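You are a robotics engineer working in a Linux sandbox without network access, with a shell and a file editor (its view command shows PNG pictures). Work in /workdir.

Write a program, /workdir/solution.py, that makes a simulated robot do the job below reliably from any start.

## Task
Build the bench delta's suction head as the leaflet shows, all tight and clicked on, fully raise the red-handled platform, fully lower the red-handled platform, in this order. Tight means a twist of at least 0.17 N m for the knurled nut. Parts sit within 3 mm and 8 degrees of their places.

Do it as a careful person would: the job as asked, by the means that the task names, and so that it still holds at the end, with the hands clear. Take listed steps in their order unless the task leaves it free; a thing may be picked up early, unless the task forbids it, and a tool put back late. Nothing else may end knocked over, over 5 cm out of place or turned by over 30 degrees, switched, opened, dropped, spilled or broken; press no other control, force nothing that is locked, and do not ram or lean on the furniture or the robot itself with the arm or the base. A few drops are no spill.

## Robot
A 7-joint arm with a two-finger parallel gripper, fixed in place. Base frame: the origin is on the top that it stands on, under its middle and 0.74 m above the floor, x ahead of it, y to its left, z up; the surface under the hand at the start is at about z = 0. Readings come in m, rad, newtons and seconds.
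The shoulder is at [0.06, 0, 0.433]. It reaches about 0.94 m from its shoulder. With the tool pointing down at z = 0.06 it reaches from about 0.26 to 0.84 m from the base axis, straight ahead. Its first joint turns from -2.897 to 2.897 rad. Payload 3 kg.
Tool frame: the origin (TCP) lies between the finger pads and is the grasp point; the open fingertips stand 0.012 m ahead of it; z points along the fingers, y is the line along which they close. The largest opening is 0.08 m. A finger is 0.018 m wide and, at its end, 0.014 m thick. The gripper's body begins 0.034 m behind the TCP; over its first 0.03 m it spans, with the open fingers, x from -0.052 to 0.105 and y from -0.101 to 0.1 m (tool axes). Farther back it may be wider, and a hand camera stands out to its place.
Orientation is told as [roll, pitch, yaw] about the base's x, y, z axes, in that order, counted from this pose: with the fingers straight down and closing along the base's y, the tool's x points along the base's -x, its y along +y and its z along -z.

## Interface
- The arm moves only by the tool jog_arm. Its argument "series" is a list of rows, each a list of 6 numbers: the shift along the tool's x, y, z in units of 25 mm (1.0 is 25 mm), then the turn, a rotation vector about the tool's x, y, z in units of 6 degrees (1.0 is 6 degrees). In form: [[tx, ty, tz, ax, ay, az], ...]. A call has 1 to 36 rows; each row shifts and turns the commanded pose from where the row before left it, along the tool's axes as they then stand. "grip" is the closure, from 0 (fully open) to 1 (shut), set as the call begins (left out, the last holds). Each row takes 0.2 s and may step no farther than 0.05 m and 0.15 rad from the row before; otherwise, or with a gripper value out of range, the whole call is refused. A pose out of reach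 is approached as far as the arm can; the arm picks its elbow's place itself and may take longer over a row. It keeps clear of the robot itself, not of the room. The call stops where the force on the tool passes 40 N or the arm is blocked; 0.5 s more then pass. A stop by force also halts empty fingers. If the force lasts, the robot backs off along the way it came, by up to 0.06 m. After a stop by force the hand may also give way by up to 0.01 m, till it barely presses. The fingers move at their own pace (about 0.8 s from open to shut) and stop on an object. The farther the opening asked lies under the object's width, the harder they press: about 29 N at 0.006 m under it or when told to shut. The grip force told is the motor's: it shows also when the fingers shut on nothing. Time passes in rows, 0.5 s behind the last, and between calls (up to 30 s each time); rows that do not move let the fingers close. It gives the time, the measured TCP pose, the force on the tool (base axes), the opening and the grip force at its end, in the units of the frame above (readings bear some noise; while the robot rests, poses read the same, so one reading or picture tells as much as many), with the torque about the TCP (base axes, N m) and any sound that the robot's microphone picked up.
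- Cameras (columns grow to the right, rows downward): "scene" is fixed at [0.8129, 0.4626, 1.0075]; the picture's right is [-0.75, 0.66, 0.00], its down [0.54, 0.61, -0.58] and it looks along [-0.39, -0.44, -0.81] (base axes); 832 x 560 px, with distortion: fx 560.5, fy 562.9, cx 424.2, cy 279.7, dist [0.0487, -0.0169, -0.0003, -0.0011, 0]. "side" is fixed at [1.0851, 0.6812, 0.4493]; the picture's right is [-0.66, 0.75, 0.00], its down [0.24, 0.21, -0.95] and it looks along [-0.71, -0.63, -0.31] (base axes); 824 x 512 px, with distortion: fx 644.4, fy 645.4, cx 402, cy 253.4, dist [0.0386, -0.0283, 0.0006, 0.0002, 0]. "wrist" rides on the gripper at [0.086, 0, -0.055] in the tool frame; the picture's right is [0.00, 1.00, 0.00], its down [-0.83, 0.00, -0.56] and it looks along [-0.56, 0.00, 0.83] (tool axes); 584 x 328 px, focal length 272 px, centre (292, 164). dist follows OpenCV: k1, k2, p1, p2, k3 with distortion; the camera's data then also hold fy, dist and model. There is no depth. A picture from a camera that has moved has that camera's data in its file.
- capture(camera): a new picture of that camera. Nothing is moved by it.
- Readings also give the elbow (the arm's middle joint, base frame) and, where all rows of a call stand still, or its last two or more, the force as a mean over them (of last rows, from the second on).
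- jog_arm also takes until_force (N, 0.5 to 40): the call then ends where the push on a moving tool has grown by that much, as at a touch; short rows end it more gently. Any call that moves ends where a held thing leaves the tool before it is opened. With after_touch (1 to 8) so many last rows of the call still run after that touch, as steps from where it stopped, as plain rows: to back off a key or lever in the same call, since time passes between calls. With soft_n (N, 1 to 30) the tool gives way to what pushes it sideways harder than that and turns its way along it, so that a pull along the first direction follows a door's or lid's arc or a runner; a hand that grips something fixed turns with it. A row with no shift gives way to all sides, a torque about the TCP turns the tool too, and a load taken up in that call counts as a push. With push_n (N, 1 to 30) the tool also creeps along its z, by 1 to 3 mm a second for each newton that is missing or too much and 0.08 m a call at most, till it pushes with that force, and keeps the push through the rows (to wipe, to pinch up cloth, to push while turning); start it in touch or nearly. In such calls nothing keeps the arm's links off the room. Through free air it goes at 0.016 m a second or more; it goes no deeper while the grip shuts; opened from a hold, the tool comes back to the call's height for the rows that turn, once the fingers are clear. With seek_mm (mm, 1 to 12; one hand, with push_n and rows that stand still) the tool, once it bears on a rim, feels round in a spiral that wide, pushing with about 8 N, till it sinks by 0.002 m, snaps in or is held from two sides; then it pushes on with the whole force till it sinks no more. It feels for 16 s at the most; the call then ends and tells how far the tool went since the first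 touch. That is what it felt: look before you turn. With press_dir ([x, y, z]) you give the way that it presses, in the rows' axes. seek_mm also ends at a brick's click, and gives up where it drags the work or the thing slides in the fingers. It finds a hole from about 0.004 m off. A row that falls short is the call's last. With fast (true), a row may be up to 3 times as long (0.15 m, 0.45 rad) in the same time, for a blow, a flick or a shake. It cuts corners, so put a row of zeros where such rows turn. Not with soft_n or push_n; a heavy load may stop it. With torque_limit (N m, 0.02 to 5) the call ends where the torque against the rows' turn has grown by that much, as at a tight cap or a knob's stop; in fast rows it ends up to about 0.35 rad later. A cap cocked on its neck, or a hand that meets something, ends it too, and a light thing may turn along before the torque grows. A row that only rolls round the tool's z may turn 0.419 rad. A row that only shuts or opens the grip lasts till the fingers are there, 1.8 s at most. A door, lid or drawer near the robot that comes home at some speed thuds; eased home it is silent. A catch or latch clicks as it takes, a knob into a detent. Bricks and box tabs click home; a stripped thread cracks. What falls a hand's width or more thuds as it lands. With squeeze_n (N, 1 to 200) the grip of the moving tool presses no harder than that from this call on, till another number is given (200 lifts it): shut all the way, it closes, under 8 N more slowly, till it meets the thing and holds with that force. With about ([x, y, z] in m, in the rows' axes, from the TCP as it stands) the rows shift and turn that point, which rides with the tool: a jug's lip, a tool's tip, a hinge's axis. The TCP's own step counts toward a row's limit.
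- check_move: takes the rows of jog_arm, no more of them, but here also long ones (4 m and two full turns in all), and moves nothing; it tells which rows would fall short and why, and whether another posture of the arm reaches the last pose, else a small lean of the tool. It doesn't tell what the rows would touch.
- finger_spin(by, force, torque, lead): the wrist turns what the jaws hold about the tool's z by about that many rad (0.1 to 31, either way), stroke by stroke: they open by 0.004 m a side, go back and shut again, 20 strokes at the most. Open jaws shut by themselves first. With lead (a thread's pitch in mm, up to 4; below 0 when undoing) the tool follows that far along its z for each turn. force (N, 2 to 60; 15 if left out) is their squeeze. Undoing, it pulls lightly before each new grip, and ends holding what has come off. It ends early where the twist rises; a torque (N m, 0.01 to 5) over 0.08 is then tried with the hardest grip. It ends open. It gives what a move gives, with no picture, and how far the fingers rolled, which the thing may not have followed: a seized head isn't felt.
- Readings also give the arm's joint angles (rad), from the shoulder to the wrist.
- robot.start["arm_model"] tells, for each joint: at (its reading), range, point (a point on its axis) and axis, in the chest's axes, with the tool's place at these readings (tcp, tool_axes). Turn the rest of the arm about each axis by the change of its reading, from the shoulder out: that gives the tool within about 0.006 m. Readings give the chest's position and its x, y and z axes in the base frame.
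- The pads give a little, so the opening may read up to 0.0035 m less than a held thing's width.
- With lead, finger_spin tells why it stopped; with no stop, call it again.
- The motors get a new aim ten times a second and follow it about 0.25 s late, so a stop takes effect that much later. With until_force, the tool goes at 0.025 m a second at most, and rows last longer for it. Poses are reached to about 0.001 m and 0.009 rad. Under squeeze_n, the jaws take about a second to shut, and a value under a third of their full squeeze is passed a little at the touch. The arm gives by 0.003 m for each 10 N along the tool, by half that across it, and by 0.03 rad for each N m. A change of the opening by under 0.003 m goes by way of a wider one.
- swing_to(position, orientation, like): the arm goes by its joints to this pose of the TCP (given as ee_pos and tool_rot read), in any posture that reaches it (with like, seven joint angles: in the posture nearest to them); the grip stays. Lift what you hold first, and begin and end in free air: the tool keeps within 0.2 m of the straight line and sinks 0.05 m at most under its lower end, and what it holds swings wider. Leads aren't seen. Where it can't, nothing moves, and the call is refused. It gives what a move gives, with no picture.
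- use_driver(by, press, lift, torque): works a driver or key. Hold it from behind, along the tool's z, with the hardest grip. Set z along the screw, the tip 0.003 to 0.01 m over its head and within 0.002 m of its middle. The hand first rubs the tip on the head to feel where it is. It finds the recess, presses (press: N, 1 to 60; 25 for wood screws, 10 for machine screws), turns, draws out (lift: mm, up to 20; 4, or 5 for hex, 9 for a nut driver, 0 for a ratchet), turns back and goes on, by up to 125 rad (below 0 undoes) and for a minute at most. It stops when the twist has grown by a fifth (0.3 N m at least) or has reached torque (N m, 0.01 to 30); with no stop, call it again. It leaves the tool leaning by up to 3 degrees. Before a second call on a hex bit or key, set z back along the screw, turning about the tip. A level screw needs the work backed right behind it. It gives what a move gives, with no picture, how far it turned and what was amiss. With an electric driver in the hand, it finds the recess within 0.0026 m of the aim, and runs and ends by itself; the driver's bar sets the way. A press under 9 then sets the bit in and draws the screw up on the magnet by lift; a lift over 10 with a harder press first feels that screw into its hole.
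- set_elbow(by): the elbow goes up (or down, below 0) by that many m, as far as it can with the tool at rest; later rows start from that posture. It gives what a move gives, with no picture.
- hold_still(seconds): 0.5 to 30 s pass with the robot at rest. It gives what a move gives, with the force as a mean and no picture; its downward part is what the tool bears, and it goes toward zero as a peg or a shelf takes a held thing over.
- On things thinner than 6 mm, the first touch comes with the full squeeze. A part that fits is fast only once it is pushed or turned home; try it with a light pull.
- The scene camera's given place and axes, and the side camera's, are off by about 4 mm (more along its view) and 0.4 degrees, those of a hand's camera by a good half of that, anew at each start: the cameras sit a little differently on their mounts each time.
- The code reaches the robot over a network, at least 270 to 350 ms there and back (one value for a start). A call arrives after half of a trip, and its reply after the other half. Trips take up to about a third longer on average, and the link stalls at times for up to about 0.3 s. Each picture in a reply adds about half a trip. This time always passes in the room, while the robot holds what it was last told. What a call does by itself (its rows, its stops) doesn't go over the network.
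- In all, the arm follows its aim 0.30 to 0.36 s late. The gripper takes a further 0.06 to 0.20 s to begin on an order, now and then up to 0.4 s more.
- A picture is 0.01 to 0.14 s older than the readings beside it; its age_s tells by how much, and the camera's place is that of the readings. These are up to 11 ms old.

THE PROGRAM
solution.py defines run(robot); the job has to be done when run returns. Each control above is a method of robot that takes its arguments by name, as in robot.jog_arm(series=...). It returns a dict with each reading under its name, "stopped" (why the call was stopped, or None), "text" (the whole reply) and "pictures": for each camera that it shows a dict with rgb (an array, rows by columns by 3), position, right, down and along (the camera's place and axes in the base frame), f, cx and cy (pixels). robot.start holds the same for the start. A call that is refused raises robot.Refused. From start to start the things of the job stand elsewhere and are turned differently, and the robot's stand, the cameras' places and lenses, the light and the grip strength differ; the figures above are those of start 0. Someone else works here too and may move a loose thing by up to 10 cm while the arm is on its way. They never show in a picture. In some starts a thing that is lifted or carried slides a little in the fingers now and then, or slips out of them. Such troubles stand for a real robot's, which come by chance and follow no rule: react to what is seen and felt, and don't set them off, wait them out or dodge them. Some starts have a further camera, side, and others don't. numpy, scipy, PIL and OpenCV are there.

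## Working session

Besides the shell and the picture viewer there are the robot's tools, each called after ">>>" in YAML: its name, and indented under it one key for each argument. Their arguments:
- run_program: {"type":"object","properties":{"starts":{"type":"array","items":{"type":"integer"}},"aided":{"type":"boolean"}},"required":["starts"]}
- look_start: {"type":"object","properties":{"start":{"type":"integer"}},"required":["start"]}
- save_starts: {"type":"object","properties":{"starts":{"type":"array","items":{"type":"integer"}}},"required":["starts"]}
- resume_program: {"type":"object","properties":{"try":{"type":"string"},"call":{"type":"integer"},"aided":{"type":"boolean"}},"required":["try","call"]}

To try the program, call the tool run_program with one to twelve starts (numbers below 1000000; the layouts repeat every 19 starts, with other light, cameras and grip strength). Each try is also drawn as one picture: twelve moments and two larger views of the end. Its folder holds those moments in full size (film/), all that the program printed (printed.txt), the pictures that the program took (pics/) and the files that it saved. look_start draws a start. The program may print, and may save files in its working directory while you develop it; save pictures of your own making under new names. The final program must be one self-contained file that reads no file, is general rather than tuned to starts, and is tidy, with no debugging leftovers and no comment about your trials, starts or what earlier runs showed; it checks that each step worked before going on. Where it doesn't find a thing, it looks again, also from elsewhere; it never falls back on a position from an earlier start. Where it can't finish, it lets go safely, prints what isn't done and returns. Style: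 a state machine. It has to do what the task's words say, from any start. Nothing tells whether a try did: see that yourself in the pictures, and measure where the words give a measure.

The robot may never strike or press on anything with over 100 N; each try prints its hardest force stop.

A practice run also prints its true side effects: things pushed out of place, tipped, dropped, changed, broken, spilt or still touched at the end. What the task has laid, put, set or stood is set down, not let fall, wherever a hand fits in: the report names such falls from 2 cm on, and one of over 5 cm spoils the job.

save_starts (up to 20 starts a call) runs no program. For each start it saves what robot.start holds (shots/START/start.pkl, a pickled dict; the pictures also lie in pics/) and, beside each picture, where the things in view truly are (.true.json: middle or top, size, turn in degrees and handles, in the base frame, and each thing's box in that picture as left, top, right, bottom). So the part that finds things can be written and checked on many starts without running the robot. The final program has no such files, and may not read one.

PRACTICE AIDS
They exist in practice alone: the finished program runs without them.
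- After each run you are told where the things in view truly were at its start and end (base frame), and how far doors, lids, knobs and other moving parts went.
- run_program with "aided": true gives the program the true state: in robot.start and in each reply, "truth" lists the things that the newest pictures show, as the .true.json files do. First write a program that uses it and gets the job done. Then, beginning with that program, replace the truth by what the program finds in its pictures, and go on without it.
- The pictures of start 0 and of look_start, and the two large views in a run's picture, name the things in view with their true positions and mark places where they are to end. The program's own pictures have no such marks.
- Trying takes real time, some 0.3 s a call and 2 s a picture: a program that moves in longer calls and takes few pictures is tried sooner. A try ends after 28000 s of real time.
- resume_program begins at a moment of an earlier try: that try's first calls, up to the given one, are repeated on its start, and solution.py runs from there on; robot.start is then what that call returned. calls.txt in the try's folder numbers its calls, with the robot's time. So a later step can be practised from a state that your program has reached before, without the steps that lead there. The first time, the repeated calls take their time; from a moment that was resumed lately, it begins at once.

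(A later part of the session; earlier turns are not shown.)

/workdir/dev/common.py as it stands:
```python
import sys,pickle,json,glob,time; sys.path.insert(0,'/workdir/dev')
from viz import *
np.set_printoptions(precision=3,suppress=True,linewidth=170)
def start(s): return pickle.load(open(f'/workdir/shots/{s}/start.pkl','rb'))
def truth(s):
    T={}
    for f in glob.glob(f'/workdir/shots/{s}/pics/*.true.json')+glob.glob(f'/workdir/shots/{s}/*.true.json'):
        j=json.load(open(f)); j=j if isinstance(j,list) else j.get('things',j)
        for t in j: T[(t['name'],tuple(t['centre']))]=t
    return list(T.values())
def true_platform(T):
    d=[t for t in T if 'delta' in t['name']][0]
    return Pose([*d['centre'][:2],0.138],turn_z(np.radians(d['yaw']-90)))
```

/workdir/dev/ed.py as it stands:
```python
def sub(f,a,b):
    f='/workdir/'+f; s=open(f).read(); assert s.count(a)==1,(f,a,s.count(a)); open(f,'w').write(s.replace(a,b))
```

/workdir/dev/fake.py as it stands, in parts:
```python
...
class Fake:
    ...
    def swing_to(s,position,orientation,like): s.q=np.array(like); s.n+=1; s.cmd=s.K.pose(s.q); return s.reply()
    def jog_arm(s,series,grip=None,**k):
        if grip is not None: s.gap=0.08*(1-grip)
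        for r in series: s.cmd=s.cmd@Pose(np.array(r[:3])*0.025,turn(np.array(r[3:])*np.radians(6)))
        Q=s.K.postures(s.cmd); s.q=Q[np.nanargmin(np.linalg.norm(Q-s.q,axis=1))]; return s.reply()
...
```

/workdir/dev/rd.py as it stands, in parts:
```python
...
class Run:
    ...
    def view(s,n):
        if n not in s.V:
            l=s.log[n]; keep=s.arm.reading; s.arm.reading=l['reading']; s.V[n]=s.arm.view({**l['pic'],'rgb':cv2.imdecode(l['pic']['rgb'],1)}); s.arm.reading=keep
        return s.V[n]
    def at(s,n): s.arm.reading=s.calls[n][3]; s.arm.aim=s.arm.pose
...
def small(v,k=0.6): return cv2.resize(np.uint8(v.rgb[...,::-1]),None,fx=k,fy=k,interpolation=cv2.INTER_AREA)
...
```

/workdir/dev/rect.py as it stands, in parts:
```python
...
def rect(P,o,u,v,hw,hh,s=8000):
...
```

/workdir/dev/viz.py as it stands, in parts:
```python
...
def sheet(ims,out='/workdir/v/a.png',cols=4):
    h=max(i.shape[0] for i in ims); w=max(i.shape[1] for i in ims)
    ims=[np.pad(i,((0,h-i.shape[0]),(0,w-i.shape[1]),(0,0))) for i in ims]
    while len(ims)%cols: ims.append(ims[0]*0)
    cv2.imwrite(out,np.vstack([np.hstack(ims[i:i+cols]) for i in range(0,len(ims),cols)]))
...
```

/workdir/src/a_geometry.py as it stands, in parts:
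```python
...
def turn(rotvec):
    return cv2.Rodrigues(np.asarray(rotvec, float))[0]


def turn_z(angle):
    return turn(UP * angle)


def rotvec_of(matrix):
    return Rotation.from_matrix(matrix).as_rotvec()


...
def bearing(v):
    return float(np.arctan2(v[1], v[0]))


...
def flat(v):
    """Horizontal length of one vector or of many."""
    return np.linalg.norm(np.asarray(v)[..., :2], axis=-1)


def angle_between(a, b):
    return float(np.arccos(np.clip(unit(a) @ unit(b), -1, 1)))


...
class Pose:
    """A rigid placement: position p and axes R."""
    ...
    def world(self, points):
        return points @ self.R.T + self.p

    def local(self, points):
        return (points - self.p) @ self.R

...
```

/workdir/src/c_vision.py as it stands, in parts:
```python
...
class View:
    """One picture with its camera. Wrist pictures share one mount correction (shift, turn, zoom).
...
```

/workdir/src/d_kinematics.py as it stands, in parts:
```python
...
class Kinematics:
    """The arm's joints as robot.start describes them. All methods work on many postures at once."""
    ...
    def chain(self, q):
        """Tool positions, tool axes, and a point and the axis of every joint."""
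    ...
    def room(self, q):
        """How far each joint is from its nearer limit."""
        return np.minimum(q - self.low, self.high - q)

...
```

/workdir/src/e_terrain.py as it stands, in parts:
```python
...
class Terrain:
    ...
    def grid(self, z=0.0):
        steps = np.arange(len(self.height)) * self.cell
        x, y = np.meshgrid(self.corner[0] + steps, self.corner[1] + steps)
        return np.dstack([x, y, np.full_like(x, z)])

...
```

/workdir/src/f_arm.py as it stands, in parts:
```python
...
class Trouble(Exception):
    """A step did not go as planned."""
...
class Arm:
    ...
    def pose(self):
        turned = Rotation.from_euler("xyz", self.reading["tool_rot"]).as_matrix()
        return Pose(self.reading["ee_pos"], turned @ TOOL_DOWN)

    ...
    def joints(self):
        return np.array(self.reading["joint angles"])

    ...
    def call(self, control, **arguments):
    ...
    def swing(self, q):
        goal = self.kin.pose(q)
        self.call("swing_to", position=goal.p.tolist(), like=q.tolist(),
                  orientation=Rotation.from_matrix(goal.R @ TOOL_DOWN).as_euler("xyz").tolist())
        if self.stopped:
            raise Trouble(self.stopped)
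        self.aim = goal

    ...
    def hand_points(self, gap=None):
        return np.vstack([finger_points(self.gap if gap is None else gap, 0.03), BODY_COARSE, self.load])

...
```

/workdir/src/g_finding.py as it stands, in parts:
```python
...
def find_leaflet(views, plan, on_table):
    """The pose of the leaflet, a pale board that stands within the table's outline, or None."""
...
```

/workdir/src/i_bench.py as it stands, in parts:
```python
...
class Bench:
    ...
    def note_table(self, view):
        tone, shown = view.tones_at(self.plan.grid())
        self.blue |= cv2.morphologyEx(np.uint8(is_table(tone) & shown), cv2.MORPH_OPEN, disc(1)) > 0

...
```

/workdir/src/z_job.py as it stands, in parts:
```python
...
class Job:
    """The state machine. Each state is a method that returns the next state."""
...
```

```bash
cd /workdir && cat runs/020_start31/log.txt
```

```text
['stopped', 'text', 'time_s', 'ee_pos', 'tool_rot', 'wrist_force', 'torque', 'finger_gap', 'grip_force', 'joint angles', 'elbow', "joints allow a turn about the tool's z of", 'chest position', 'chest axes', 'pictures', 'arm_model']
start [ 0.78  0.22 -2.01  2.72 -2.76 -0.55 -0.28]
whole
  X [-0.48 -0.16 -0.81  2.77 -1.68  0.31 -1.51] [ 0.21 -0.37  0.26] 31 True it found no way there; nothing moved
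no like
  ok [-0.48 -0.16 -0.81  2.77 -1.68  0.31 -1.51] [ 0.21 -0.37  0.26] 31 False -> [ 0.45  0.43 -1.74  2.65 -1.92 -0.18 -1.03] None 0.0191
 back
  ok [ 0.78  0.22 -2.01  2.72 -2.76 -0.55 -0.28] [ 0.17 -0.21  0.25] 0 True -> [ 0.79  0.22 -2.02  2.72 -2.76 -0.55 -0.28] None 0.019
pieces
  ok [ 0.53  0.14 -1.77  2.73 -2.54 -0.38 -0.52] [ 0.2  -0.23  0.23] 8 True -> [ 0.51  0.15 -1.76  2.73 -2.51 -0.39 -0.56] None 0.0188
  ok [ 0.28  0.07 -1.53  2.74 -2.33 -0.21 -0.77] [ 0.23 -0.26  0.22] 16 True -> [ 0.2   0.06 -1.45  2.73 -2.34 -0.21 -0.76] None 0.0188
  ok [ 0.02 -0.01 -1.29  2.75 -2.11 -0.03 -1.02] [ 0.24 -0.3   0.22] 22 True -> [ 0.09 -0.   -1.36  2.74 -2.11 -0.04 -1.02] None 0.0188
  ok [-0.23 -0.08 -1.05  2.76 -1.9   0.14 -1.26] [ 0.24 -0.34  0.24] 27 True -> [-0.24 -0.08 -1.03  2.76 -1.91  0.13 -1.24] None 0.0188
  ok [-0.48 -0.16 -0.81  2.77 -1.68  0.31 -1.51] [ 0.21 -0.37  0.26] 31 True -> [-0.48 -0.16 -0.81  2.77 -1.68  0.3  -1.51] None 0.0188
 back
  X [ 0.78  0.22 -2.01  2.72 -2.76 -0.55 -0.28] [ 0.17 -0.21  0.25] 0 True it found no way there; nothing moved
joint 5 0.5
  X [ 0.78  0.22 -2.01  2.72 -2.26 -0.55 -0.28] [ 0.26 -0.23  0.27] 15 True it found no way there; nothing moved
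 back
  X [ 0.78  0.22 -2.01  2.72 -2.76 -0.55 -0.28] [ 0.17 -0.21  0.25] 0 True it found no way there; nothing moved
joint 6 0.5
  X [ 0.78  0.22 -2.01  2.72 -2.76 -0.05 -0.28] [ 0.17 -0.32  0.24] 29 True it found no way there; nothing moved
 back
  X [ 0.78  0.22 -2.01  2.72 -2.76 -0.55 -0.28] [ 0.17 -0.21  0.25] 0 True it found no way there; nothing moved
joint 7 0.5
  X [ 0.78  0.22 -2.01  2.72 -2.76 -0.55  0.22] [ 0.17 -0.21  0.25] 0 True it found no way there; nothing moved
 back
  X [ 0.78  0.22 -2.01  2.72 -2.76 -0.55 -0.28] [ 0.17 -0.21  0.25] 0 True it found no way there; nothing moved
joint 7 -0.5
  X [ 0.78  0.22 -2.01  2.72 -2.76 -0.55 -0.78] [ 0.17 -0.21  0.25] 0 True it found no way there; nothing moved
 back
  X [ 0.78  0.22 -2.01  2.72 -2.76 -0.55 -0.28] [ 0.17 -0.21  0.25] 0 True it found no way there; nothing moved
q5 1.0
  X [ 0.78  0.22 -2.01  2.72 -1.76 -0.55 -0.28] [ 0.32 -0.28  0.3 ] 29 True it found no way there; nothing moved
 back
  X [ 0.78  0.22 -2.01  2.72 -2.76 -0.55 -0.28] [ 0.17 -0.21  0.25] 0 True it found no way there; nothing moved
q5,q7 1.0
  X [ 0.78  0.22 -2.01  2.72 -1.76 -0.55 -1.28] [ 0.32 -0.28  0.3 ] 29 True it found no way there; nothing moved
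 back
  X [ 0.78  0.22 -2.01  2.72 -2.76 -0.55 -0.28] [ 0.17 -0.21  0.25] 0 True it found no way there; nothing moved
q5 1.6
  X [ 0.78  0.22 -2.01  2.72 -1.16 -0.55 -0.28] [ 0.35 -0.37  0.35] 44 True it found no way there; nothing moved
 back
  X [ 0.78  0.22 -2.01  2.72 -2.76 -0.55 -0.28] [ 0.17 -0.21  0.25] 0 True it found no way there; nothing moved
q5,q7 1.6
  X [ 0.78  0.22 -2.01  2.72 -1.16 -0.55 -1.88] [ 0.35 -0.37  0.35] 44 True it found no way there; nothing moved
 back
  X [ 0.78  0.22 -2.01  2.72 -2.76 -0.55 -0.28] [ 0.17 -0.21  0.25] 0 True it found no way there; nothing moved
q5 2.4
  ok [ 0.78  0.22 -2.01  2.72 -0.36 -0.55 -0.28] [ 0.29 -0.48  0.42] 58 True -> [ 0.76  0.22 -2.    2.71 -0.39 -0.55 -0.25] None 0.0191
 back
  X [ 0.78  0.22 -2.01  2.72 -2.76 -0.55 -0.28] [ 0.17 -0.21  0.25] 0 True it found no way there; nothing moved
q5,q7 2.4
  X [ 0.78  0.22 -2.01  2.72 -0.36 -0.55 -2.68] [ 0.29 -0.48  0.42] 58 True it found no way there; nothing moved
 back
  X [ 0.78  0.22 -2.01  2.72 -2.76 -0.55 -0.28] [ 0.17 -0.21  0.25] 0 True it found no way there; nothing moved
```

```bash
cd /workdir && cat > dev/t32.py <<'E'
import sys,glob; sys.path.insert(0,'/workdir/dev')
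from rd import *
rows=[]
for d in sorted(glob.glob('/workdir/runs/018_*')):
    D=pickle.load(open(d+'/data.pkl','rb')); kin=Kinematics(D['start']); prev=None
    for n,name,k,r in D['calls']:
        if name=='swing_to' and prev is not None and not r['stopped']:
            a,b=np.array(prev['joint angles']),np.array(r['joint angles'])
            p,R,_,_=kin.chain(np.linspace(a,b,21)); sink=min(p[0,2],p[-1,2])-p[:,2].min()
            tilt=np.degrees(np.arccos(-R[:,2,2].clip(-1,1)))
            rows.append((prev['grip_force']>5,sink,tilt.max()-max(tilt[0],tilt[-1]),np.linalg.norm(p-np.linspace(p[0],p[-1],21),axis=1).max()))
        prev=r
rows=np.array(rows)
for h in (0,1):
    x=rows[rows[:,0]==h]; print(h,len(x),np.sort(x[:,1])[-12:].round(3),np.sort(x[:,2])[-8:].round(0),np.sort(x[:,3])[-5:].round(2))
def sk(a,b):
    p,R,_,_=kin.chain(np.linspace(a,b,21)); return round(min(p[0,2],p[-1,2])-p[:,2].min(),3)
A=[-0.48,-0.16,-0.81,2.77,-1.68,0.31,-1.51]
for a,b in (([0.78,0.22,-2.01,2.72,-2.76,-0.55,-0.28],A),(A,[0.78,0.22,-2.01,2.72,-2.26,-0.55,-0.28]),(A,[0.78,0.22,-2.01,2.72,-2.76,-0.05,-0.28]),(A,[0.78,0.22,-2.01,2.72,-1.76,-0.55,-0.28]),(A,[0.78,0.22,-2.01,2.72,-1.16,-0.55,-0.28]),(A,[0.78,0.22,-2.01,2.72,-0.36,-0.55,-0.28]),([0.78,0.22,-2.01,2.72,-0.36,-0.55,-0.28],[0.78,0.22,-2.01,2.72,-0.36,-0.55,-2.68]),
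  ([0.56,0,-0.54,2.74,-1.37,-0.01,-1.32],[0.34,0.21,-1.22,2.61,-2.71,-0.5,-2.27]),([-0.35,0.49,0.59,2.29,1.33,-0.04,-0.46],[-0.46,0.21,1.22,2.61,2.72,-0.49,-1.49]),([0.21,0.48,-0.44,2.33,-2.63,-0.42,-0.14],[0.23,0.31,-1.09,2.54,-1.2,0.01,-0.41]),([0.14,0.48,-0.43,2.33,-2.63,-0.42,-0.72],[-0.72,0.35,-0.18,2.35,-1.35,0.06,-0.86])): print(sk(a,b))
E
python dev/t32.py
```

```text
0 746 [0.004 0.004 0.004 0.004 0.004 0.004 0.009 0.009 0.01  0.01  0.012 0.017] [4. 4. 4. 5. 5. 6. 6. 8.] [0.12 0.12 0.12 0.12 0.12]
1 1253 [0.001 0.001 0.002 0.002 0.002 0.004 0.004 0.004 0.004 0.004 0.004 0.005] [11. 12. 13. 13. 13. 14. 15. 16.] [0.11 0.11 0.12 0.12 0.12]
0.038
0.033
0.029
0.025
0.018
0.012
0.0
0.009
0.0
0.0
0.0
```

```bash
cd /workdir && cat > dev/t32.py <<'E'
import sys,glob; sys.path.insert(0,'/workdir/dev')
from rd import *
rows=[]
def feat(kin,a,b):
    a,b=np.array(a),np.array(b)
    p,R,pts,ax=kin.chain(np.linspace(a,b,21)); sink=min(p[0,2],p[-1,2])-p[:,2].min()
    g=R[:,2,:]; ang=lambda u,v:np.degrees(np.arccos(np.clip((u*v).sum(-1),-1,1)))
    tilt=ang(g,np.array([0,0,-1.]))
    w=rotvec_of(R[0].T@R[-1]); S=np.array([R[0]@turn(w*s) for s in np.linspace(0,1,21)])
    dev=[np.degrees(np.linalg.norm(rotvec_of(x.T@y))) for x,y in zip(S,R)]
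    return [sink*1000,tilt.max()-max(tilt[0],tilt[-1]),ang(g,g[0]).max(),ang(g[0],g[-1]),np.minimum(ang(g,g[0]),ang(g,g[-1])).max(),max(dev),np.degrees(np.linalg.norm(w)),np.abs(a-b).max()*100,np.abs(a-b)[4]*100,np.linalg.norm(p-np.linspace(p[0],p[-1],21),axis=1).max()*1000]
Q=[]
for d in sorted(glob.glob('/workdir/runs/018_*')):
    D=pickle.load(open(d+'/data.pkl','rb')); kin=Kinematics(D['start']); prev=None
    for n,name,k,r in D['calls']:
        if name=='swing_to' and prev is not None and not r['stopped'] and prev['grip_force']>5:
            rows.append(feat(kin,prev['joint angles'],r['joint angles'])); Q.append((prev['joint angles'],r['joint angles']))
        prev=r
rows=np.array(rows); print('sink extilt gmax gend gmin dev rot dq dq5 stray'); print(np.sort(rows,axis=0)[-6:].round(0))
for i in np.argsort(-rows[:,8])[:8]: print(rows[i].round(0),np.round(Q[i],1).tolist())
A=[-0.48,-0.16,-0.81,2.77,-1.68,0.31,-1.51]
print('refused')
for a,b in (([0.78,0.22,-2.01,2.72,-2.76,-0.55,-0.28],A),(A,[0.78,0.22,-2.01,2.72,-2.26,-0.55,-0.28]),(A,[0.78,0.22,-2.01,2.72,-2.76,-0.05,-0.28]),(A,[0.78,0.22,-2.01,2.72,-1.76,-0.55,-0.28]),(A,[0.78,0.22,-2.01,2.72,-1.16,-0.55,-0.28]),([0.78,0.22,-2.01,2.72,-0.36,-0.55,-0.28],[0.78,0.22,-2.01,2.72,-0.36,-0.55,-2.68]),
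  ([0.56,0,-0.54,2.74,-1.37,-0.01,-1.32],[0.34,0.21,-1.22,2.61,-2.71,-0.5,-2.27]),([-0.35,0.49,0.59,2.29,1.33,-0.04,-0.46],[-0.46,0.21,1.22,2.61,2.72,-0.49,-1.49]),([0.21,0.48,-0.44,2.33,-2.63,-0.42,-0.14],[0.23,0.31,-1.09,2.54,-1.2,0.01,-0.41]),([0.14,0.48,-0.43,2.33,-2.63,-0.42,-0.72],[-0.72,0.35,-0.18,2.35,-1.35,0.06,-0.86])): print(np.round(feat(kin,a,b)))
print('ok',np.round(feat(kin,A,[0.78,0.22,-2.01,2.72,-0.36,-0.55,-0.28])))
E
python dev/t32.py
```

```text
sink extilt gmax gend gmin dev rot dq dq5 stray
[[  4.  13.  52.  52.  36. 179. 179. 275. 238. 107.]
 [  4.  13.  53.  53.  36. 180. 180. 294. 239. 107.]
 [  4.  13.  54.  54.  37. 180. 180. 417. 241. 113.]
 [  4.  14.  55.  55.  38. 180. 180. 424. 417. 118.]
 [  4.  15.  57.  57.  38. 180. 180. 424. 424. 118.]
 [  5.  16.  59.  59.  41. 180. 180. 478. 424. 119.]]
[  1.   0.  12.  12.   8. 180.  91. 424. 424. 118.] [[0.6, 0.5, -0.1, 2.6, -2.4, -0.1, -1.0], [0.6, 0.4, 0.2, 2.8, 1.8, 0.1, -0.2]]
[  1.   0.  12.  12.   8. 180.  91. 424. 424. 119.] [[0.6, 0.5, -0.1, 2.6, -2.4, -0.1, -1.0], [0.6, 0.4, 0.2, 2.8, 1.9, 0.1, -0.2]]
[  0.   0.  12.  12.   8. 180.  91. 417. 417. 118.] [[0.6, 0.5, -0.1, 2.6, -2.3, -0.1, -1.0], [0.7, 0.4, 0.2, 2.8, 1.8, 0.1, -0.2]]
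[  0.   0.  22.  22.  11. 179. 180. 241. 241.  68.] [[0.8, 0.1, -0.0, 2.9, -0.0, 0.5, 0.0], [0.7, 0.5, -0.1, 2.6, -2.4, -0.1, -0.9]]
[  0.   0.  22.  22.  11. 179. 179. 239. 239.  67.] [[0.7, 0.1, 0.0, 2.9, -0.0, 0.5, 0.0], [0.6, 0.5, -0.1, 2.6, -2.4, -0.1, -1.0]]
[  0.   0.  22.  22.  11. 179. 179. 238. 238.  67.] [[0.8, 0.1, -0.0, 2.9, 0.0, 0.5, -0.0], [0.6, 0.5, -0.1, 2.6, -2.4, -0.1, -1.0]]
[  0.   0.  22.  22.  11. 179. 180. 237. 237.  65.] [[0.7, 0.1, 0.0, 2.9, -0.0, 0.5, 0.0], [0.6, 0.5, -0.1, 2.6, -2.4, -0.1, -1.0]]
[  0.   0.  22.  22.  14.   6. 120. 237. 237.  49.] [[0.7, 0.6, 0.1, 2.6, -2.4, 0.8, -0.1], [1.2, 0.2, 0.1, 2.5, -0.0, 0.8, 0.0]]
refused
[ 38.   0.  31.  31.  18.  11.  31. 126. 108.  63.]
[ 33.   0.  38.  38.  19.   7.  41. 126.  58.  44.]
[ 29.   0.   5.   3.   2.   3.   5. 126. 108.  46.]
[ 25.   0.  51.  51.  26.   3.  64. 126.   8.  44.]
[ 18.   0.  69.  69.  35.   4.  95. 126.  52.  62.]
[  0.   0. 105. 105.  57.   0. 138. 240.   0.   0.]
[  9.   0.  23.  23.  16.   8.  85. 134. 134.  55.]
[  0.   0.  28.  28.  14.   6.  31. 139. 139.  32.]
[  0.   0.  30.  30.  16.   5. 106. 143. 143.  69.]
[  0.   0.  25.  25.  12.   6. 107. 128. 128.  76.]
ok [ 12.   0.  88.  88.  45.  12. 138. 132. 132.  88.]
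```

```bash
cd /workdir && cat > solution.py <<'E'
import sys; sys.path.insert(0,'/workdir/dev')
from tap import *
from z_job import *
def run(robot):
    d=pickle.load(open('/workdir/runs/018_start36/data.pkl','rb'))
    kin=Kinematics(d['start']); out=open('log.txt','w',buffering=1)
    st={'r':robot.start}; rec=[]
    def J(): return np.array(st['r']['joint angles'])
    def go(q,tag=''):
        q=np.array(q,float); g=kin.pose(q); a=J()
        try: st['r']=robot.swing_to(position=g.p.tolist(),orientation=Rotation.from_matrix(g.R@TOOL_DOWN).as_euler('xyz').tolist(),like=q.tolist()); ok=True
        except robot.Refused as e: ok=False
        rec.append((ok,a,q,J(),st['r']['finger_gap']))
        if tag: print(tag,ok,np.round(q,2),np.round(g.p,2),round(np.degrees(angle_between(g.axis,-UP))),'->',np.round(J(),2),st['r']['stopped'],st['r']['finger_gap'],file=out)
        return ok
    a=J(); b=np.array([0.23,0.31,-1.09,2.54,-1.2,0.01,-0.41])
    for f in (1,0.8,0.6,0.4,0.2):
        if go(a+f*(b-a),f'part {f}'): break
    for f in np.arange(f+0.2,1.01,0.2): go(a+f*(b-a),f'on {f}')
    st['r']=robot.jog_arm(series=[[0,0,-1,0,0,0]]*6)
    rng=np.random.default_rng(0)
    for i in range(170):
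        for _ in range(20000):
            a=J(); q=a+rng.normal(size=7)*np.array([.4,.2,.4,.2,1.0,.5,1.0])*rng.choice([0.4,1,1])
            if kin.room(q).min()<0.15: continue
            p,R,pts,_=kin.chain(np.linspace(a,q,11)); o=p[-1]-kin.shoulder
            if p[-1,2]>0.33 and p[:,2].min()>min(0.31,p[0,2]-0.001) and p[-1,2]<0.5 and 0.28<flat(o)<0.6 and flat(p-kin.shoulder).min()>0.22 and -1.6<bearing(o)<0.2 and R[-1,2,2]<-0.7 and abs(q[2])<1.5: break
        else: break
        go(q)
        if st['r']['stopped']: print(st['r']['stopped'],file=out); break
    print(''.join('.' if r[0] else 'X' for r in rec),rec[-1][-1],file=out)
    pickle.dump(rec,open('rec.pkl','wb')); out.close()
E
```

```text
(no output)
```

>>> resume_program:
  try: "018_start36"
  call: 119

```text
start 36: the program ran to its end; ended at 613 s after 176 calls; force stops 0; side effects: head ejector is still touched; picture: runs/021_start36/film.png
truly, at the start (base frame, m): bench delta middle [0.053, -0.385, 0.035], turned 45.0 degrees; star gasket middle [-0.084, -0.615, 0.023], turned 62.0 degrees; star manifold middle [-0.203, -0.55, 0.026], turned 62.0 degrees; brass filter middle [0.247, -0.405, 0.007], turned -124.0 degrees; brass filter middle [0.24, -0.458, 0.007], turned -157.0 degrees; brass filter middle [0.364, -0.117, 0.007], turned -81.0 degrees; blue ejector middle [0.267, -0.025, 0.007], turned 33.0 degrees; knurled nut middle [0.303, -0.398, 0.007], turned -150.0 degrees; knurled nut middle [0.356, -0.223, 0.015], turned 88.0 degrees; knurled nut middle [0.227, -0.308, 0.015], turned -66.0 degrees; knurled nut middle [0.412, -0.311, 0.007], turned -143.0 degrees; small suction cup middle [0.211, -0.179, 0.022], turned -114.0 degrees; small suction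 cup middle [0.468, -0.221, 0.014], turned -130.0 degrees; small suction cup middle [0.246, -0.249, 0.022], turned 75.0 degrees; white muffler middle [0.41, -0.145, 0.011], turned -156.0 degrees; red-handled platform middle [0.062, -0.395, 0.137], slid to 0.0001 (shut 0.0, open 0.06)
truly, at the end (base frame, m): bench delta middle [0.053, -0.385, 0.035], turned 45.0 degrees; star gasket middle [0.066, -0.382, 0.141], turned -75.0 degrees; star manifold middle [0.066, -0.381, 0.149], turned -75.0 degrees; brass filter middle [0.247, -0.405, 0.007], turned -124.0 degrees; brass filter middle [0.24, -0.458, 0.007], turned -157.0 degrees; brass filter middle [0.364, -0.117, 0.007], turned -81.0 degrees; blue ejector middle [0.246, -0.405, 0.422], turned 144.0 degrees; knurled nut middle [0.303, -0.398, 0.007], turned -150.0 degrees; knurled nut middle [0.356, -0.223, 0.015], turned 88.0 degrees; knurled nut middle [0.227, -0.308, 0.015], turned -66.0 degrees; knurled nut middle [0.412, -0.311, 0.007], turned -143.0 degrees; small suction cup middle [0.211, -0.179, 0.022], turned -114.0 degrees; small suction cup middle [0.468, -0.221, 0.014], turned -130.0 degrees; small suction cup middle [0.246, -0.249, 0.022], turned 75.0 degrees; white muffler middle [0.41, -0.145, 0.011], turned -156.0 degrees; red-handled platform middle [0.062, -0.395, 0.137], slid to -0.0 (shut 0.0, open 0.06)
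truly, parts that move: red-handled platform slides from 0 (shut) to 60 (open) mm: 0.1 at the start, 0 to 0.1 on the way, -0 at the end
```

```bash
cd /workdir && cat runs/021_start36/log.txt; cat > dev/t33.py <<'E'
import sys,glob; sys.path.insert(0,'/workdir/dev')
from rd import *
D=pickle.load(open('/workdir/runs/018_start36/data.pkl','rb')); kin=Kinematics(D['start'])
rec=pickle.load(open('/workdir/runs/021_start36/rec.pkl','rb'))
def feat(a,b):
    p,R,pts,ax=kin.chain(np.linspace(a,b,21)); sink=min(p[0,2],p[-1,2])-p[:,2].min()
    g=R[:,2,:]; ang=lambda u,v:np.degrees(np.arccos(np.clip((u*v).sum(-1),-1,1)))
    tilt=ang(g,np.array([0,0,-1.]))
    L=np.linspace(p[0],p[-1],21)
    return [sink*1000,(L-p)[:,2].max()*1000,tilt[0],tilt[-1],tilt.max()-max(tilt[0],tilt[-1]),ang(g,g[0]).max(),ang(g[0],g[-1]),np.linalg.norm(p-L,axis=1).max()*1000]
for ok,a,q,e,gap in rec:
    if not ok: print(np.round(feat(a,q)),np.round(a,1),np.round(q,1))
F=np.array([feat(a,q) for ok,a,q,e,gap in rec if ok]); print(np.sort(F,axis=0)[-4:].round())
print([np.round(q-e,1) for ok,a,q,e,gap in rec if ok and np.abs(q-e).max()>0.5])
E
python dev/t33.py
```

```text
part 1 False [ 0.23  0.31 -1.09  2.54 -1.2   0.01 -0.41] [ 0.41 -0.35  0.24] 30 -> [ 0.22  0.49 -0.44  2.32 -2.64 -0.42 -0.12] None 0.0247
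part 0.8 False [ 0.23  0.35 -0.96  2.5  -1.49 -0.08 -0.35] [ 0.45 -0.27  0.22] 28 -> [ 0.22  0.49 -0.44  2.32 -2.64 -0.42 -0.12] None 0.0247
part 0.6 True [ 0.23  0.38 -0.83  2.45 -1.78 -0.16 -0.29] [ 0.47 -0.2   0.19] 23 -> [ 0.19  0.36 -0.79  2.46 -1.76 -0.14 -0.32] None 0.0247
on 0.8 True [ 0.23  0.35 -0.96  2.5  -1.49 -0.08 -0.35] [ 0.45 -0.27  0.22] 28 -> [ 0.21  0.34 -0.94  2.49 -1.51 -0.07 -0.33] None 0.0247
on 1.0 True [ 0.23  0.31 -1.09  2.54 -1.2   0.01 -0.41] [ 0.41 -0.35  0.24] 30 -> [ 0.22  0.3  -1.08  2.54 -1.22  0.02 -0.4 ] None 0.0247
XX............................................................................................................................................................................. 0.0244
[ 0. 11.  0. 30.  0. 30. 30. 70.] [ 0.2  0.5 -0.4  2.3 -2.6 -0.4 -0.1] [ 0.2  0.3 -1.1  2.5 -1.2  0.  -0.4]
[ 0. 10.  0. 28.  0. 28. 28. 45.] [ 0.2  0.5 -0.4  2.3 -2.6 -0.4 -0.1] [ 0.2  0.3 -1.   2.5 -1.5 -0.1 -0.4]
[[  8.  15.  44.  45.   0.  66.  66.  65.]
 [  9.  16.  45.  45.   0.  70.  70.  76.]
 [ 10.  16.  45.  45.   1.  78.  78.  77.]
 [ 12.  17.  46.  46.   2.  80.  80. 124.]]
[]
```

```bash
cd /workdir && cat dev/common.py dev/viz.py dev/t23.py; ls shots | tr '\n' ' '; cat > dev/t34.py <<'E'
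import sys,glob; sys.path.insert(0,'/workdir/dev')
from rd import *
for n in range(19):
    S=start(n); 
    class R: start=S
    j=Job(R); b=j.bench; P=S['pictures']; V=[View(P[c]) for c in ('scene','side') if c in P]+[j.arm.view(P['wrist'])]
    for v in V: b.note_table(v)
    t=time.time(); L=find_leaflet(V,b.plan,b.on_table); t=time.time()-t
    pts=b.plan.grid()[b.on_table]; rect=cv2.minAreaRect(np.float32(pts[:,:2]))
    s=f'{n} {len(V)} rect {np.round(rect[1],2)} {rect[2]:.0f} t {t:.1f}'
    if L is not None:
        loc=L.local(pts); s+=f' leaflet {np.round(L.p[:2],2)} yaw {np.degrees(bearing(L.R[:,0])):.0f} back {loc[:,0].min():.2f} shoulder {np.round(L.local(j.arm.kin.shoulder)[:2],2)}'
        T=truth(n)
    print(s)
E
sed -i '1i import time' dev/t34.py; python dev/t34.py
```

```text
import sys,pickle,json,glob,time; sys.path.insert(0,'/workdir/dev')
from viz import *
np.set_printoptions(precision=3,suppress=True,linewidth=170)
def start(s): return pickle.load(open(f'/workdir/shots/{s}/start.pkl','rb'))
def truth(s):
    T={}
    for f in glob.glob(f'/workdir/shots/{s}/pics/*.true.json')+glob.glob(f'/workdir/shots/{s}/*.true.json'):
        j=json.load(open(f)); j=j if isinstance(j,list) else j.get('things',j)
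        for t in j: T[(t['name'],tuple(t['centre']))]=t
    return list(T.values())
def true_platform(T):
    d=[t for t in T if 'delta' in t['name']][0]
    return Pose([*d['centre'][:2],0.138],turn_z(np.radians(d['yaw']-90)))
import sys; sys.path.insert(0,'/workdir/src')
from c_vision import *
def draw(view,items,z=3,crop=None,gamma=0.8):
    im=np.clip(view.rgb[...,::-1],0,255); im=(255*(im/255)**gamma).astype(np.uint8)
    im=cv2.resize(im,None,fx=z,fy=z,interpolation=cv2.INTER_CUBIC); allp=[]
    for sh,pose in items:
        _,px,_=view.trace(sh,pose); allp.append(px)
        for p,s in zip(px,view.shows(px)):
            if abs(p).max()<5000: cv2.circle(im,tuple(int(round(v)) for v in (p+0.5)*z-0.5),1,(0,255,0) if s else (0,0,255),-1)
    if crop:
        a=np.concatenate(allp); c=(a.min(0)+a.max(0))/2*z; im=cv2.getRectSubPix(im,crop,(float(c[0]),float(c[1])))
    return im
def sheet(ims,out='/workdir/v/a.png',cols=4):
    h=max(i.shape[0] for i in ims); w=max(i.shape[1] for i in ims)
    ims=[np.pad(i,((0,h-i.shape[0]),(0,w-i.shape[1]),(0,0))) for i in ims]
    while len(ims)%cols: ims.append(ims[0]*0)
    cv2.imwrite(out,np.vstack([np.hstack(ims[i:i+cols]) for i in range(0,len(ims),cols)]))
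def label(im,t,y=14): cv2.putText(im,t,(3,y),0,0.45,(0,255,255),1); return im
def pose_of(r): return Pose(r['ee_pos'],Rotation.from_euler('xyz',r['tool_rot']).as_matrix()@TOOL_DOWN)
def logview(L,mount): return View(L,mount,pose_of(L['reading']),L['reading']['finger_gap'])
def fmt(p): return f"{np.round(p.p*1000,2)} rv {np.round(np.degrees(rotvec_of(p.R)),2)}"
from rd import *
ims=[]
for n,c in ((21,200),(24,100),(24,132),(25,249),(30,49),(34,121),(37,244)):
    r=Run(f'018_start{n}'); r.sight(); mounted_upto(r,c); p=part_at(r,c); g=r.bench.ground(p.pose.p,p.views,p)
    lacks=sorted(g.lack(t,(grip_width(p.kind),grip_width(p.kind)+.007)) for _,t in grasps(p))
    print(n,p.kind,p.pose.p.round(3),'tilt',round(np.degrees(p.pose.tilt)),'lacks',np.round(lacks[:3],4),why(r,r.hand.grasp_options(p)))
    from data import crop
    ims+=[crop(p.views[-1],p.pose.p,0.1,150),cv2.resize(hmap(g)[50:150,50:150],(150,150),interpolation=0)]
sheet(ims,cols=8)
0 1 10 11 12 13 14 15 16 17 18 19 2 20 21 22 23 24 25 26 27 28 29 3 30 31 32 33 34 35 36 37 4 5 6 7 8 9 0 3 rect [1.22 0.92] 90 t 2.5 leaflet [ 0.18 -0.43] yaw -2 back -0.44 shoulder [-0.13  0.42]
1 3 rect [0.9  1.31] 10 t 2.8 leaflet [ 0.1  -0.42] yaw -2 back -0.42 shoulder [-0.05  0.42]
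2 3 rect [1.22 0.91] 90 t 2.8 leaflet [ 0.15 -0.52] yaw -1 back -0.45 shoulder [-0.09  0.51]
3 3 rect [1.21 0.9 ] 90 t 3.1 leaflet [ 0.18 -0.5 ] yaw -3 back -0.43 shoulder [-0.14  0.49]
4 3 rect [1.21 0.93] 90 t 3.2 leaflet [ 0.15 -0.35] yaw 9 back -0.43 shoulder [-0.03  0.36]
5 3 rect [0.86 1.22] 45 t 3.0 leaflet [ 0.5  -0.27] yaw 35 back -0.46 shoulder [-0.21  0.47]
6 3 rect [0.98 1.3 ] 90 t 2.8 leaflet [0.74 0.12] yaw 89 back -0.42 shoulder [-0.13  0.68]
7 3 rect [0.86 1.22] 45 t 3.2 leaflet [ 0.41 -0.11] yaw 42 back -0.48 shoulder [-0.18  0.32]
8 3 rect [0.83 1.22] 45 t 3.4 leaflet [ 0.5  -0.28] yaw 54 back -0.40 shoulder [-0.03  0.52]
9 3 rect [1.21 0.93] 90 t 3.4 leaflet [ 0.05 -0.5 ] yaw -4 back -0.45 shoulder [-0.02  0.5 ]
10 3 rect [1.28 0.92] 90 t 3.5 leaflet [ 0.18 -0.54] yaw -3 back -0.45 shoulder [-0.15  0.53]
11 3 rect [0.88 1.23] 45 t 2.9 leaflet [ 0.63 -0.4 ] yaw 43 back -0.42 shoulder [-0.14  0.68]
12 3 rect [0.87 1.2 ] 45 t 3.0 leaflet [0.3  0.07] yaw -135 back -0.43 shoulder [ 0.22 -0.12]
13 3 rect [1.29 0.93] 45 t 3.1 leaflet [-0.21 -0.45] yaw -42 back -0.46 shoulder [-0.09  0.52]
14 3 rect [0.92 1.21] 90 t 3.1 leaflet [0.72 0.12] yaw 82 back -0.51 shoulder [-0.21  0.64]
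15 3 rect [0.85 1.3 ] 14 t 3.3 leaflet [ 0.12 -0.39] yaw 1 back -0.39 shoulder [-0.05  0.39]
16 3 rect [0.86 1.25] 45 t 3.0 leaflet [ 0.55 -0.3 ] yaw 39 back -0.51 shoulder [-0.2   0.54]
17 3 rect [1.23 1.01] 46 t 3.8 leaflet [-0.29 -0.49] yaw -45 back -0.48 shoulder [-0.1   0.59]
18 3 rect [1.22 0.8 ] 90 t 2.8 leaflet [ 0.16 -0.45] yaw 7 back -0.29 shoulder [-0.04  0.45]
```

```bash
cd /workdir && cat > dev/t35.py <<'E'
import time
import sys,glob; sys.path.insert(0,'/workdir/dev')
from rd import *
Y={0:0,1:0,2:0,3:0,4:0,5:45,6:90,7:45,8:45,9:0,10:0,11:45,12:-45,13:-45,14:90,15:0,16:45,17:-45,18:0}
ims=[]
for n in range(19):
    S=start(n); 
    class R: start=S
    j=Job(R); b=j.bench; P=S['pictures']; V=[View(P[c]) for c in ('scene','side') if c in P]+[j.arm.view(P['wrist'])]
    for v in V: b.note_table(v)
    F=Pose(j.arm.kin.shoulder*vec(1,1,0),turn_z(np.radians(Y[n])))
    T=truth(n); pts=F.local(np.array([t['centre'] for t in T if 'delta' not in t['name'] and 'platform' not in t['name']]))
    tab=F.local(b.plan.grid()[b.blue])
    print(n,'parts x',pts[:,0].min().round(2),pts[:,0].max().round(2),'y',pts[:,1].min().round(2),pts[:,1].max().round(2),'platform',F.local(true_platform(T).p)[:2].round(2),'table x',np.percentile(tab[:,0],[0.3,99.7]).round(2),'y',np.percentile(tab[:,1],[0.3,99.7]).round(2),'hand',F.local(j.arm.pose.p).round(2))
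    if n in (0,5,6,12,14,18): ims.append(small(V[0],0.55))
sheet(ims,cols=3)
for n in (24,25,37):
    r=Run(f'018_start{n}'); F=Pose(r.arm.kin.shoulder*vec(1,1,0),turn_z(np.radians(Y[n%19])))
    for c,nm,k,x in r.d['calls']:
        if nm=='swing_to' and x['stopped']:
            r.at(c); pts=r.arm.pose.world(r.arm.hand_points()); ch=r.arm.kin.chain(r.arm.joints[None])[2][0]
            print(n,c,x['stopped'][:50],x['wrist_force'],'hand min x',F.local(pts)[:,0].min().round(3),'wrist',F.local(ch[4]).round(2),'elbow',F.local(ch[3]).round(2)); break
E
python dev/t35.py
```

```text
0 parts x 0.13 0.49 y -0.41 0.33 platform [ 0.3  -0.09] table x [-1.14  0.83] y [-0.69  1.04] hand [0.22 0.4  0.44]
1 parts x 0.15 0.45 y -0.38 0.29 platform [ 0.25 -0.13] table x [-1.14  0.57] y [-0.76  0.46] hand [ 0.36 -0.29  0.35]
2 parts x 0.15 0.44 y -0.48 0.24 platform [ 0.25 -0.18] table x [-1.13  0.96] y [-0.79  0.64] hand [ 0.38 -0.15  0.42]
3 parts x 0.21 0.49 y -0.56 0.22 platform [ 0.4  -0.23] table x [-0.28  0.95] y [-0.84  0.7 ] hand [ 0.36 -0.    0.4 ]
4 parts x 0.12 0.51 y -0.35 0.32 platform [ 0.3  -0.08] table x [-0.3   0.89] y [-0.67  0.9 ] hand [0.41 0.3  0.35]
5 parts x 0.2 0.52 y -0.52 0.22 platform [ 0.32 -0.24] table x [-0.29  0.54] y [-0.86  0.57] hand [ 0.31 -0.27  0.35]
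6 parts x 0.2 0.47 y -0.7 0.03 platform [ 0.37 -0.39] table x [-1.07  0.66] y [-0.98  0.27] hand [0.42 0.08 0.41]
7 parts x 0.2 0.51 y -0.32 0.41 platform [ 0.32 -0.04] table x [-0.58  0.56] y [-0.66  1.03] hand [ 0.41 -0.15  0.37]
8 parts x 0.25 0.51 y -0.59 0.2 platform [ 0.32 -0.24] table x [-0.28  0.54] y [-0.83  0.37] hand [0.43 0.03 0.36]
9 parts x 0.09 0.42 y -0.46 0.25 platform [ 0.2  -0.19] table x [-1.14  0.48] y [-0.79  0.41] hand [ 0.3  -0.33  0.43]
10 parts x 0.21 0.48 y -0.52 0.19 platform [ 0.3  -0.24] table x [-0.66  0.92] y [-0.83  0.56] hand [ 0.41 -0.14  0.36]
11 parts x 0.21 0.51 y -0.66 0.1 platform [ 0.32 -0.34] table x [-0.29  0.57] y [-0.95  0.64] hand [ 0.44 -0.03  0.36]
12 parts x 0.2 0.83 y -0.15 0.19 platform [0.42 0.05] table x [-1.41  1.03] y [-0.2   0.65] hand [ 0.46 -0.05  0.34]
13 parts x 0.18 0.47 y -0.58 0.15 platform [ 0.34 -0.29] table x [-1.13  0.57] y [-0.9   0.61] hand [0.43 0.08 0.36]
14 parts x 0.28 0.49 y -0.66 0.05 platform [ 0.31 -0.38] table x [-0.29  0.59] y [-0.97  0.22] hand [ 0.42 -0.17  0.37]
15 parts x 0.11 0.45 y -0.54 0.24 platform [ 0.25 -0.19] table x [-0.34  0.62] y [-0.78  0.42] hand [ 0.3  -0.23  0.42]
16 parts x 0.21 0.52 y -0.52 0.21 platform [ 0.32 -0.24] table x [-0.51  0.54] y [-0.87  1.12] hand [0.34 0.18 0.38]
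17 parts x 0.16 0.47 y -0.57 0.14 platform [ 0.27 -0.28] table x [-1.2   0.63] y [-0.88  0.33] hand [0.43 0.08 0.41]
18 parts x 0.24 0.5 y -0.47 0.26 platform [ 0.3  -0.18] table x [-0.29  0.94] y [-0.78  0.57] hand [ 0.36 -0.17  0.37]
24 244 the force on the tool passed its limit at 53 N (th [1.8, 2.2, 0.6] hand min x -0.3 wrist [-0.17 -0.35  0.45] elbow [-0.05 -0.11  0.74]
25 294 the force on the tool passed its limit at 40 N (th [-0.2, 7.3, 0.5] hand min x -0.298 wrist [-0.18 -0.43  0.54] elbow [-0.04 -0.11  0.74]
37 483 the force on the tool passed its limit at 40 N (th [5.1, -3.4, 0.6] hand min x -0.311 wrist [-0.17 -0.23  0.53] elbow [0.01 0.03 0.76]
```

View /workdir/v/a.png

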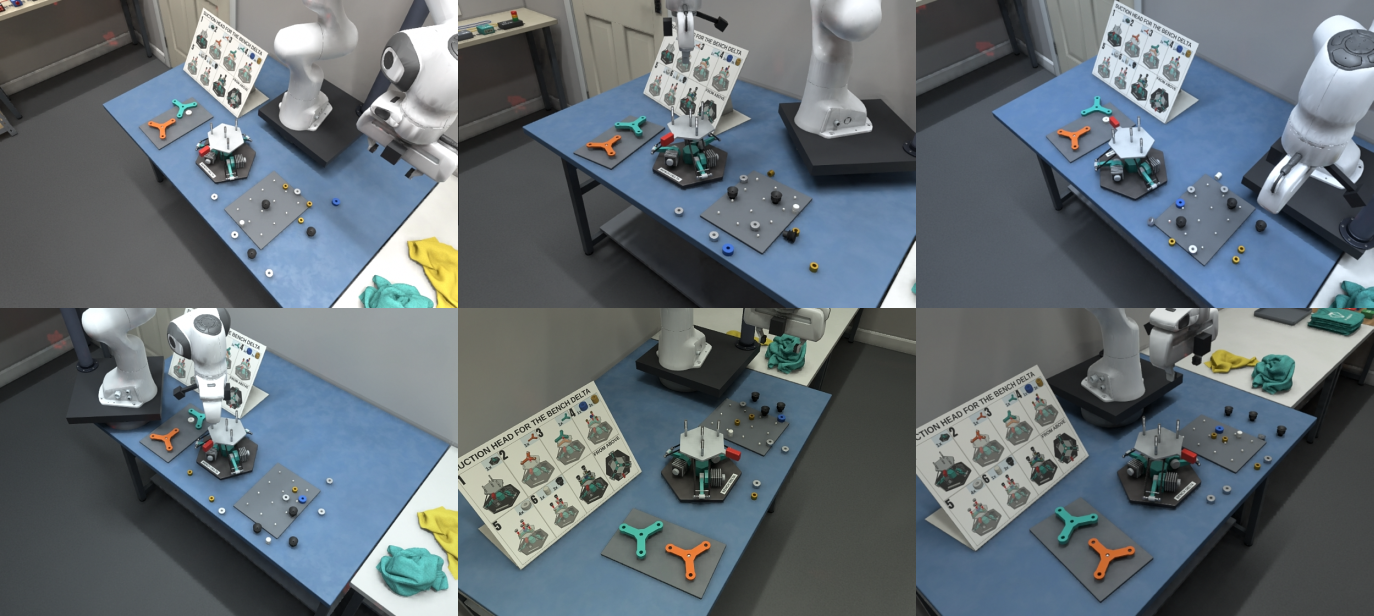

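```bash
cd /workdir && cat dev/ed.py && cat > /tmp/e1.py <<'E'
import sys; sys.path.insert(0,'/workdir/dev')
from ed import sub
sub('f_arm','''    def swing(self, q):
        goal = self.kin.pose(q)
        self.call("swing_to", position=goal.p.tolist(), like=q.tolist(),
                  orientation=Rotation.from_matrix(goal.R @ TOOL_DOWN).as_euler("xyz").tolist())
        if self.stopped:
            raise Trouble(self.stopped)
        self.aim = goal
''','''    def swing(self, q, splits=3):
        """Goes to a posture by the joints; what is refused as a whole is tried in halves."""
        goal = self.kin.pose(q)
        try:
            self.call("swing_to", position=goal.p.tolist(), like=q.tolist(),
                      orientation=Rotation.from_matrix(goal.R @ TOOL_DOWN).as_euler("xyz").tolist())
        except self.robot.Refused:
            if not splits:
                raise
            self.swing((self.joints + q) / 2, splits - 1)
            self.swing(q, splits - 1)
        if self.stopped:
            raise Trouble(self.stopped)
        self.aim = goal
''')
E
cat dev/ed.py; python dev/t23.py
```

```text
def sub(f,a,b):
    f='/workdir/'+f; s=open(f).read(); assert s.count(a)==1,(f,a,s.count(a)); open(f,'w').write(s.replace(a,b))
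def sub(f,a,b):
    f='/workdir/'+f; s=open(f).read(); assert s.count(a)==1,(f,a,s.count(a)); open(f,'w').write(s.replace(a,b))
21 filter [0.24  0.178 0.008] tilt 88 lacks [0.0528 0.0534 0.0544] options 0 finite 0 routes [] start clear 0.022 best []
24 filter [0.219 0.355 0.006] tilt 0 lacks [0.0071 0.0071 0.0154] options 0 finite 0 routes [] start clear 0.031 best []
24 filter [0.225 0.124 0.007] tilt 89 lacks [0.0597 0.0605 0.0605] options 0 finite 0 routes [] start clear 0.036 best []
25 nut [0.185 0.233 0.013] tilt 0 lacks [0.0071 0.0071 0.0074] options 0 finite 0 routes [] start clear 0.017 best []
30 manifold [ 0.689 -0.306  0.013] tilt 0 lacks [0. 0. 0.] options 2 finite 2 routes [13, 13] start clear 0.034 best [0.2, 0.7]
34 filter [0.189 0.238 0.006] tilt 0 lacks [0.0129 0.0147 0.0161] options 0 finite 0 routes [] start clear 0.013 best []
37 nut [ 0.519 -0.158  0.006] tilt 0 lacks [0.005  0.0069 0.0145] options 0 finite 0 routes [] start clear 0.022 best []
```

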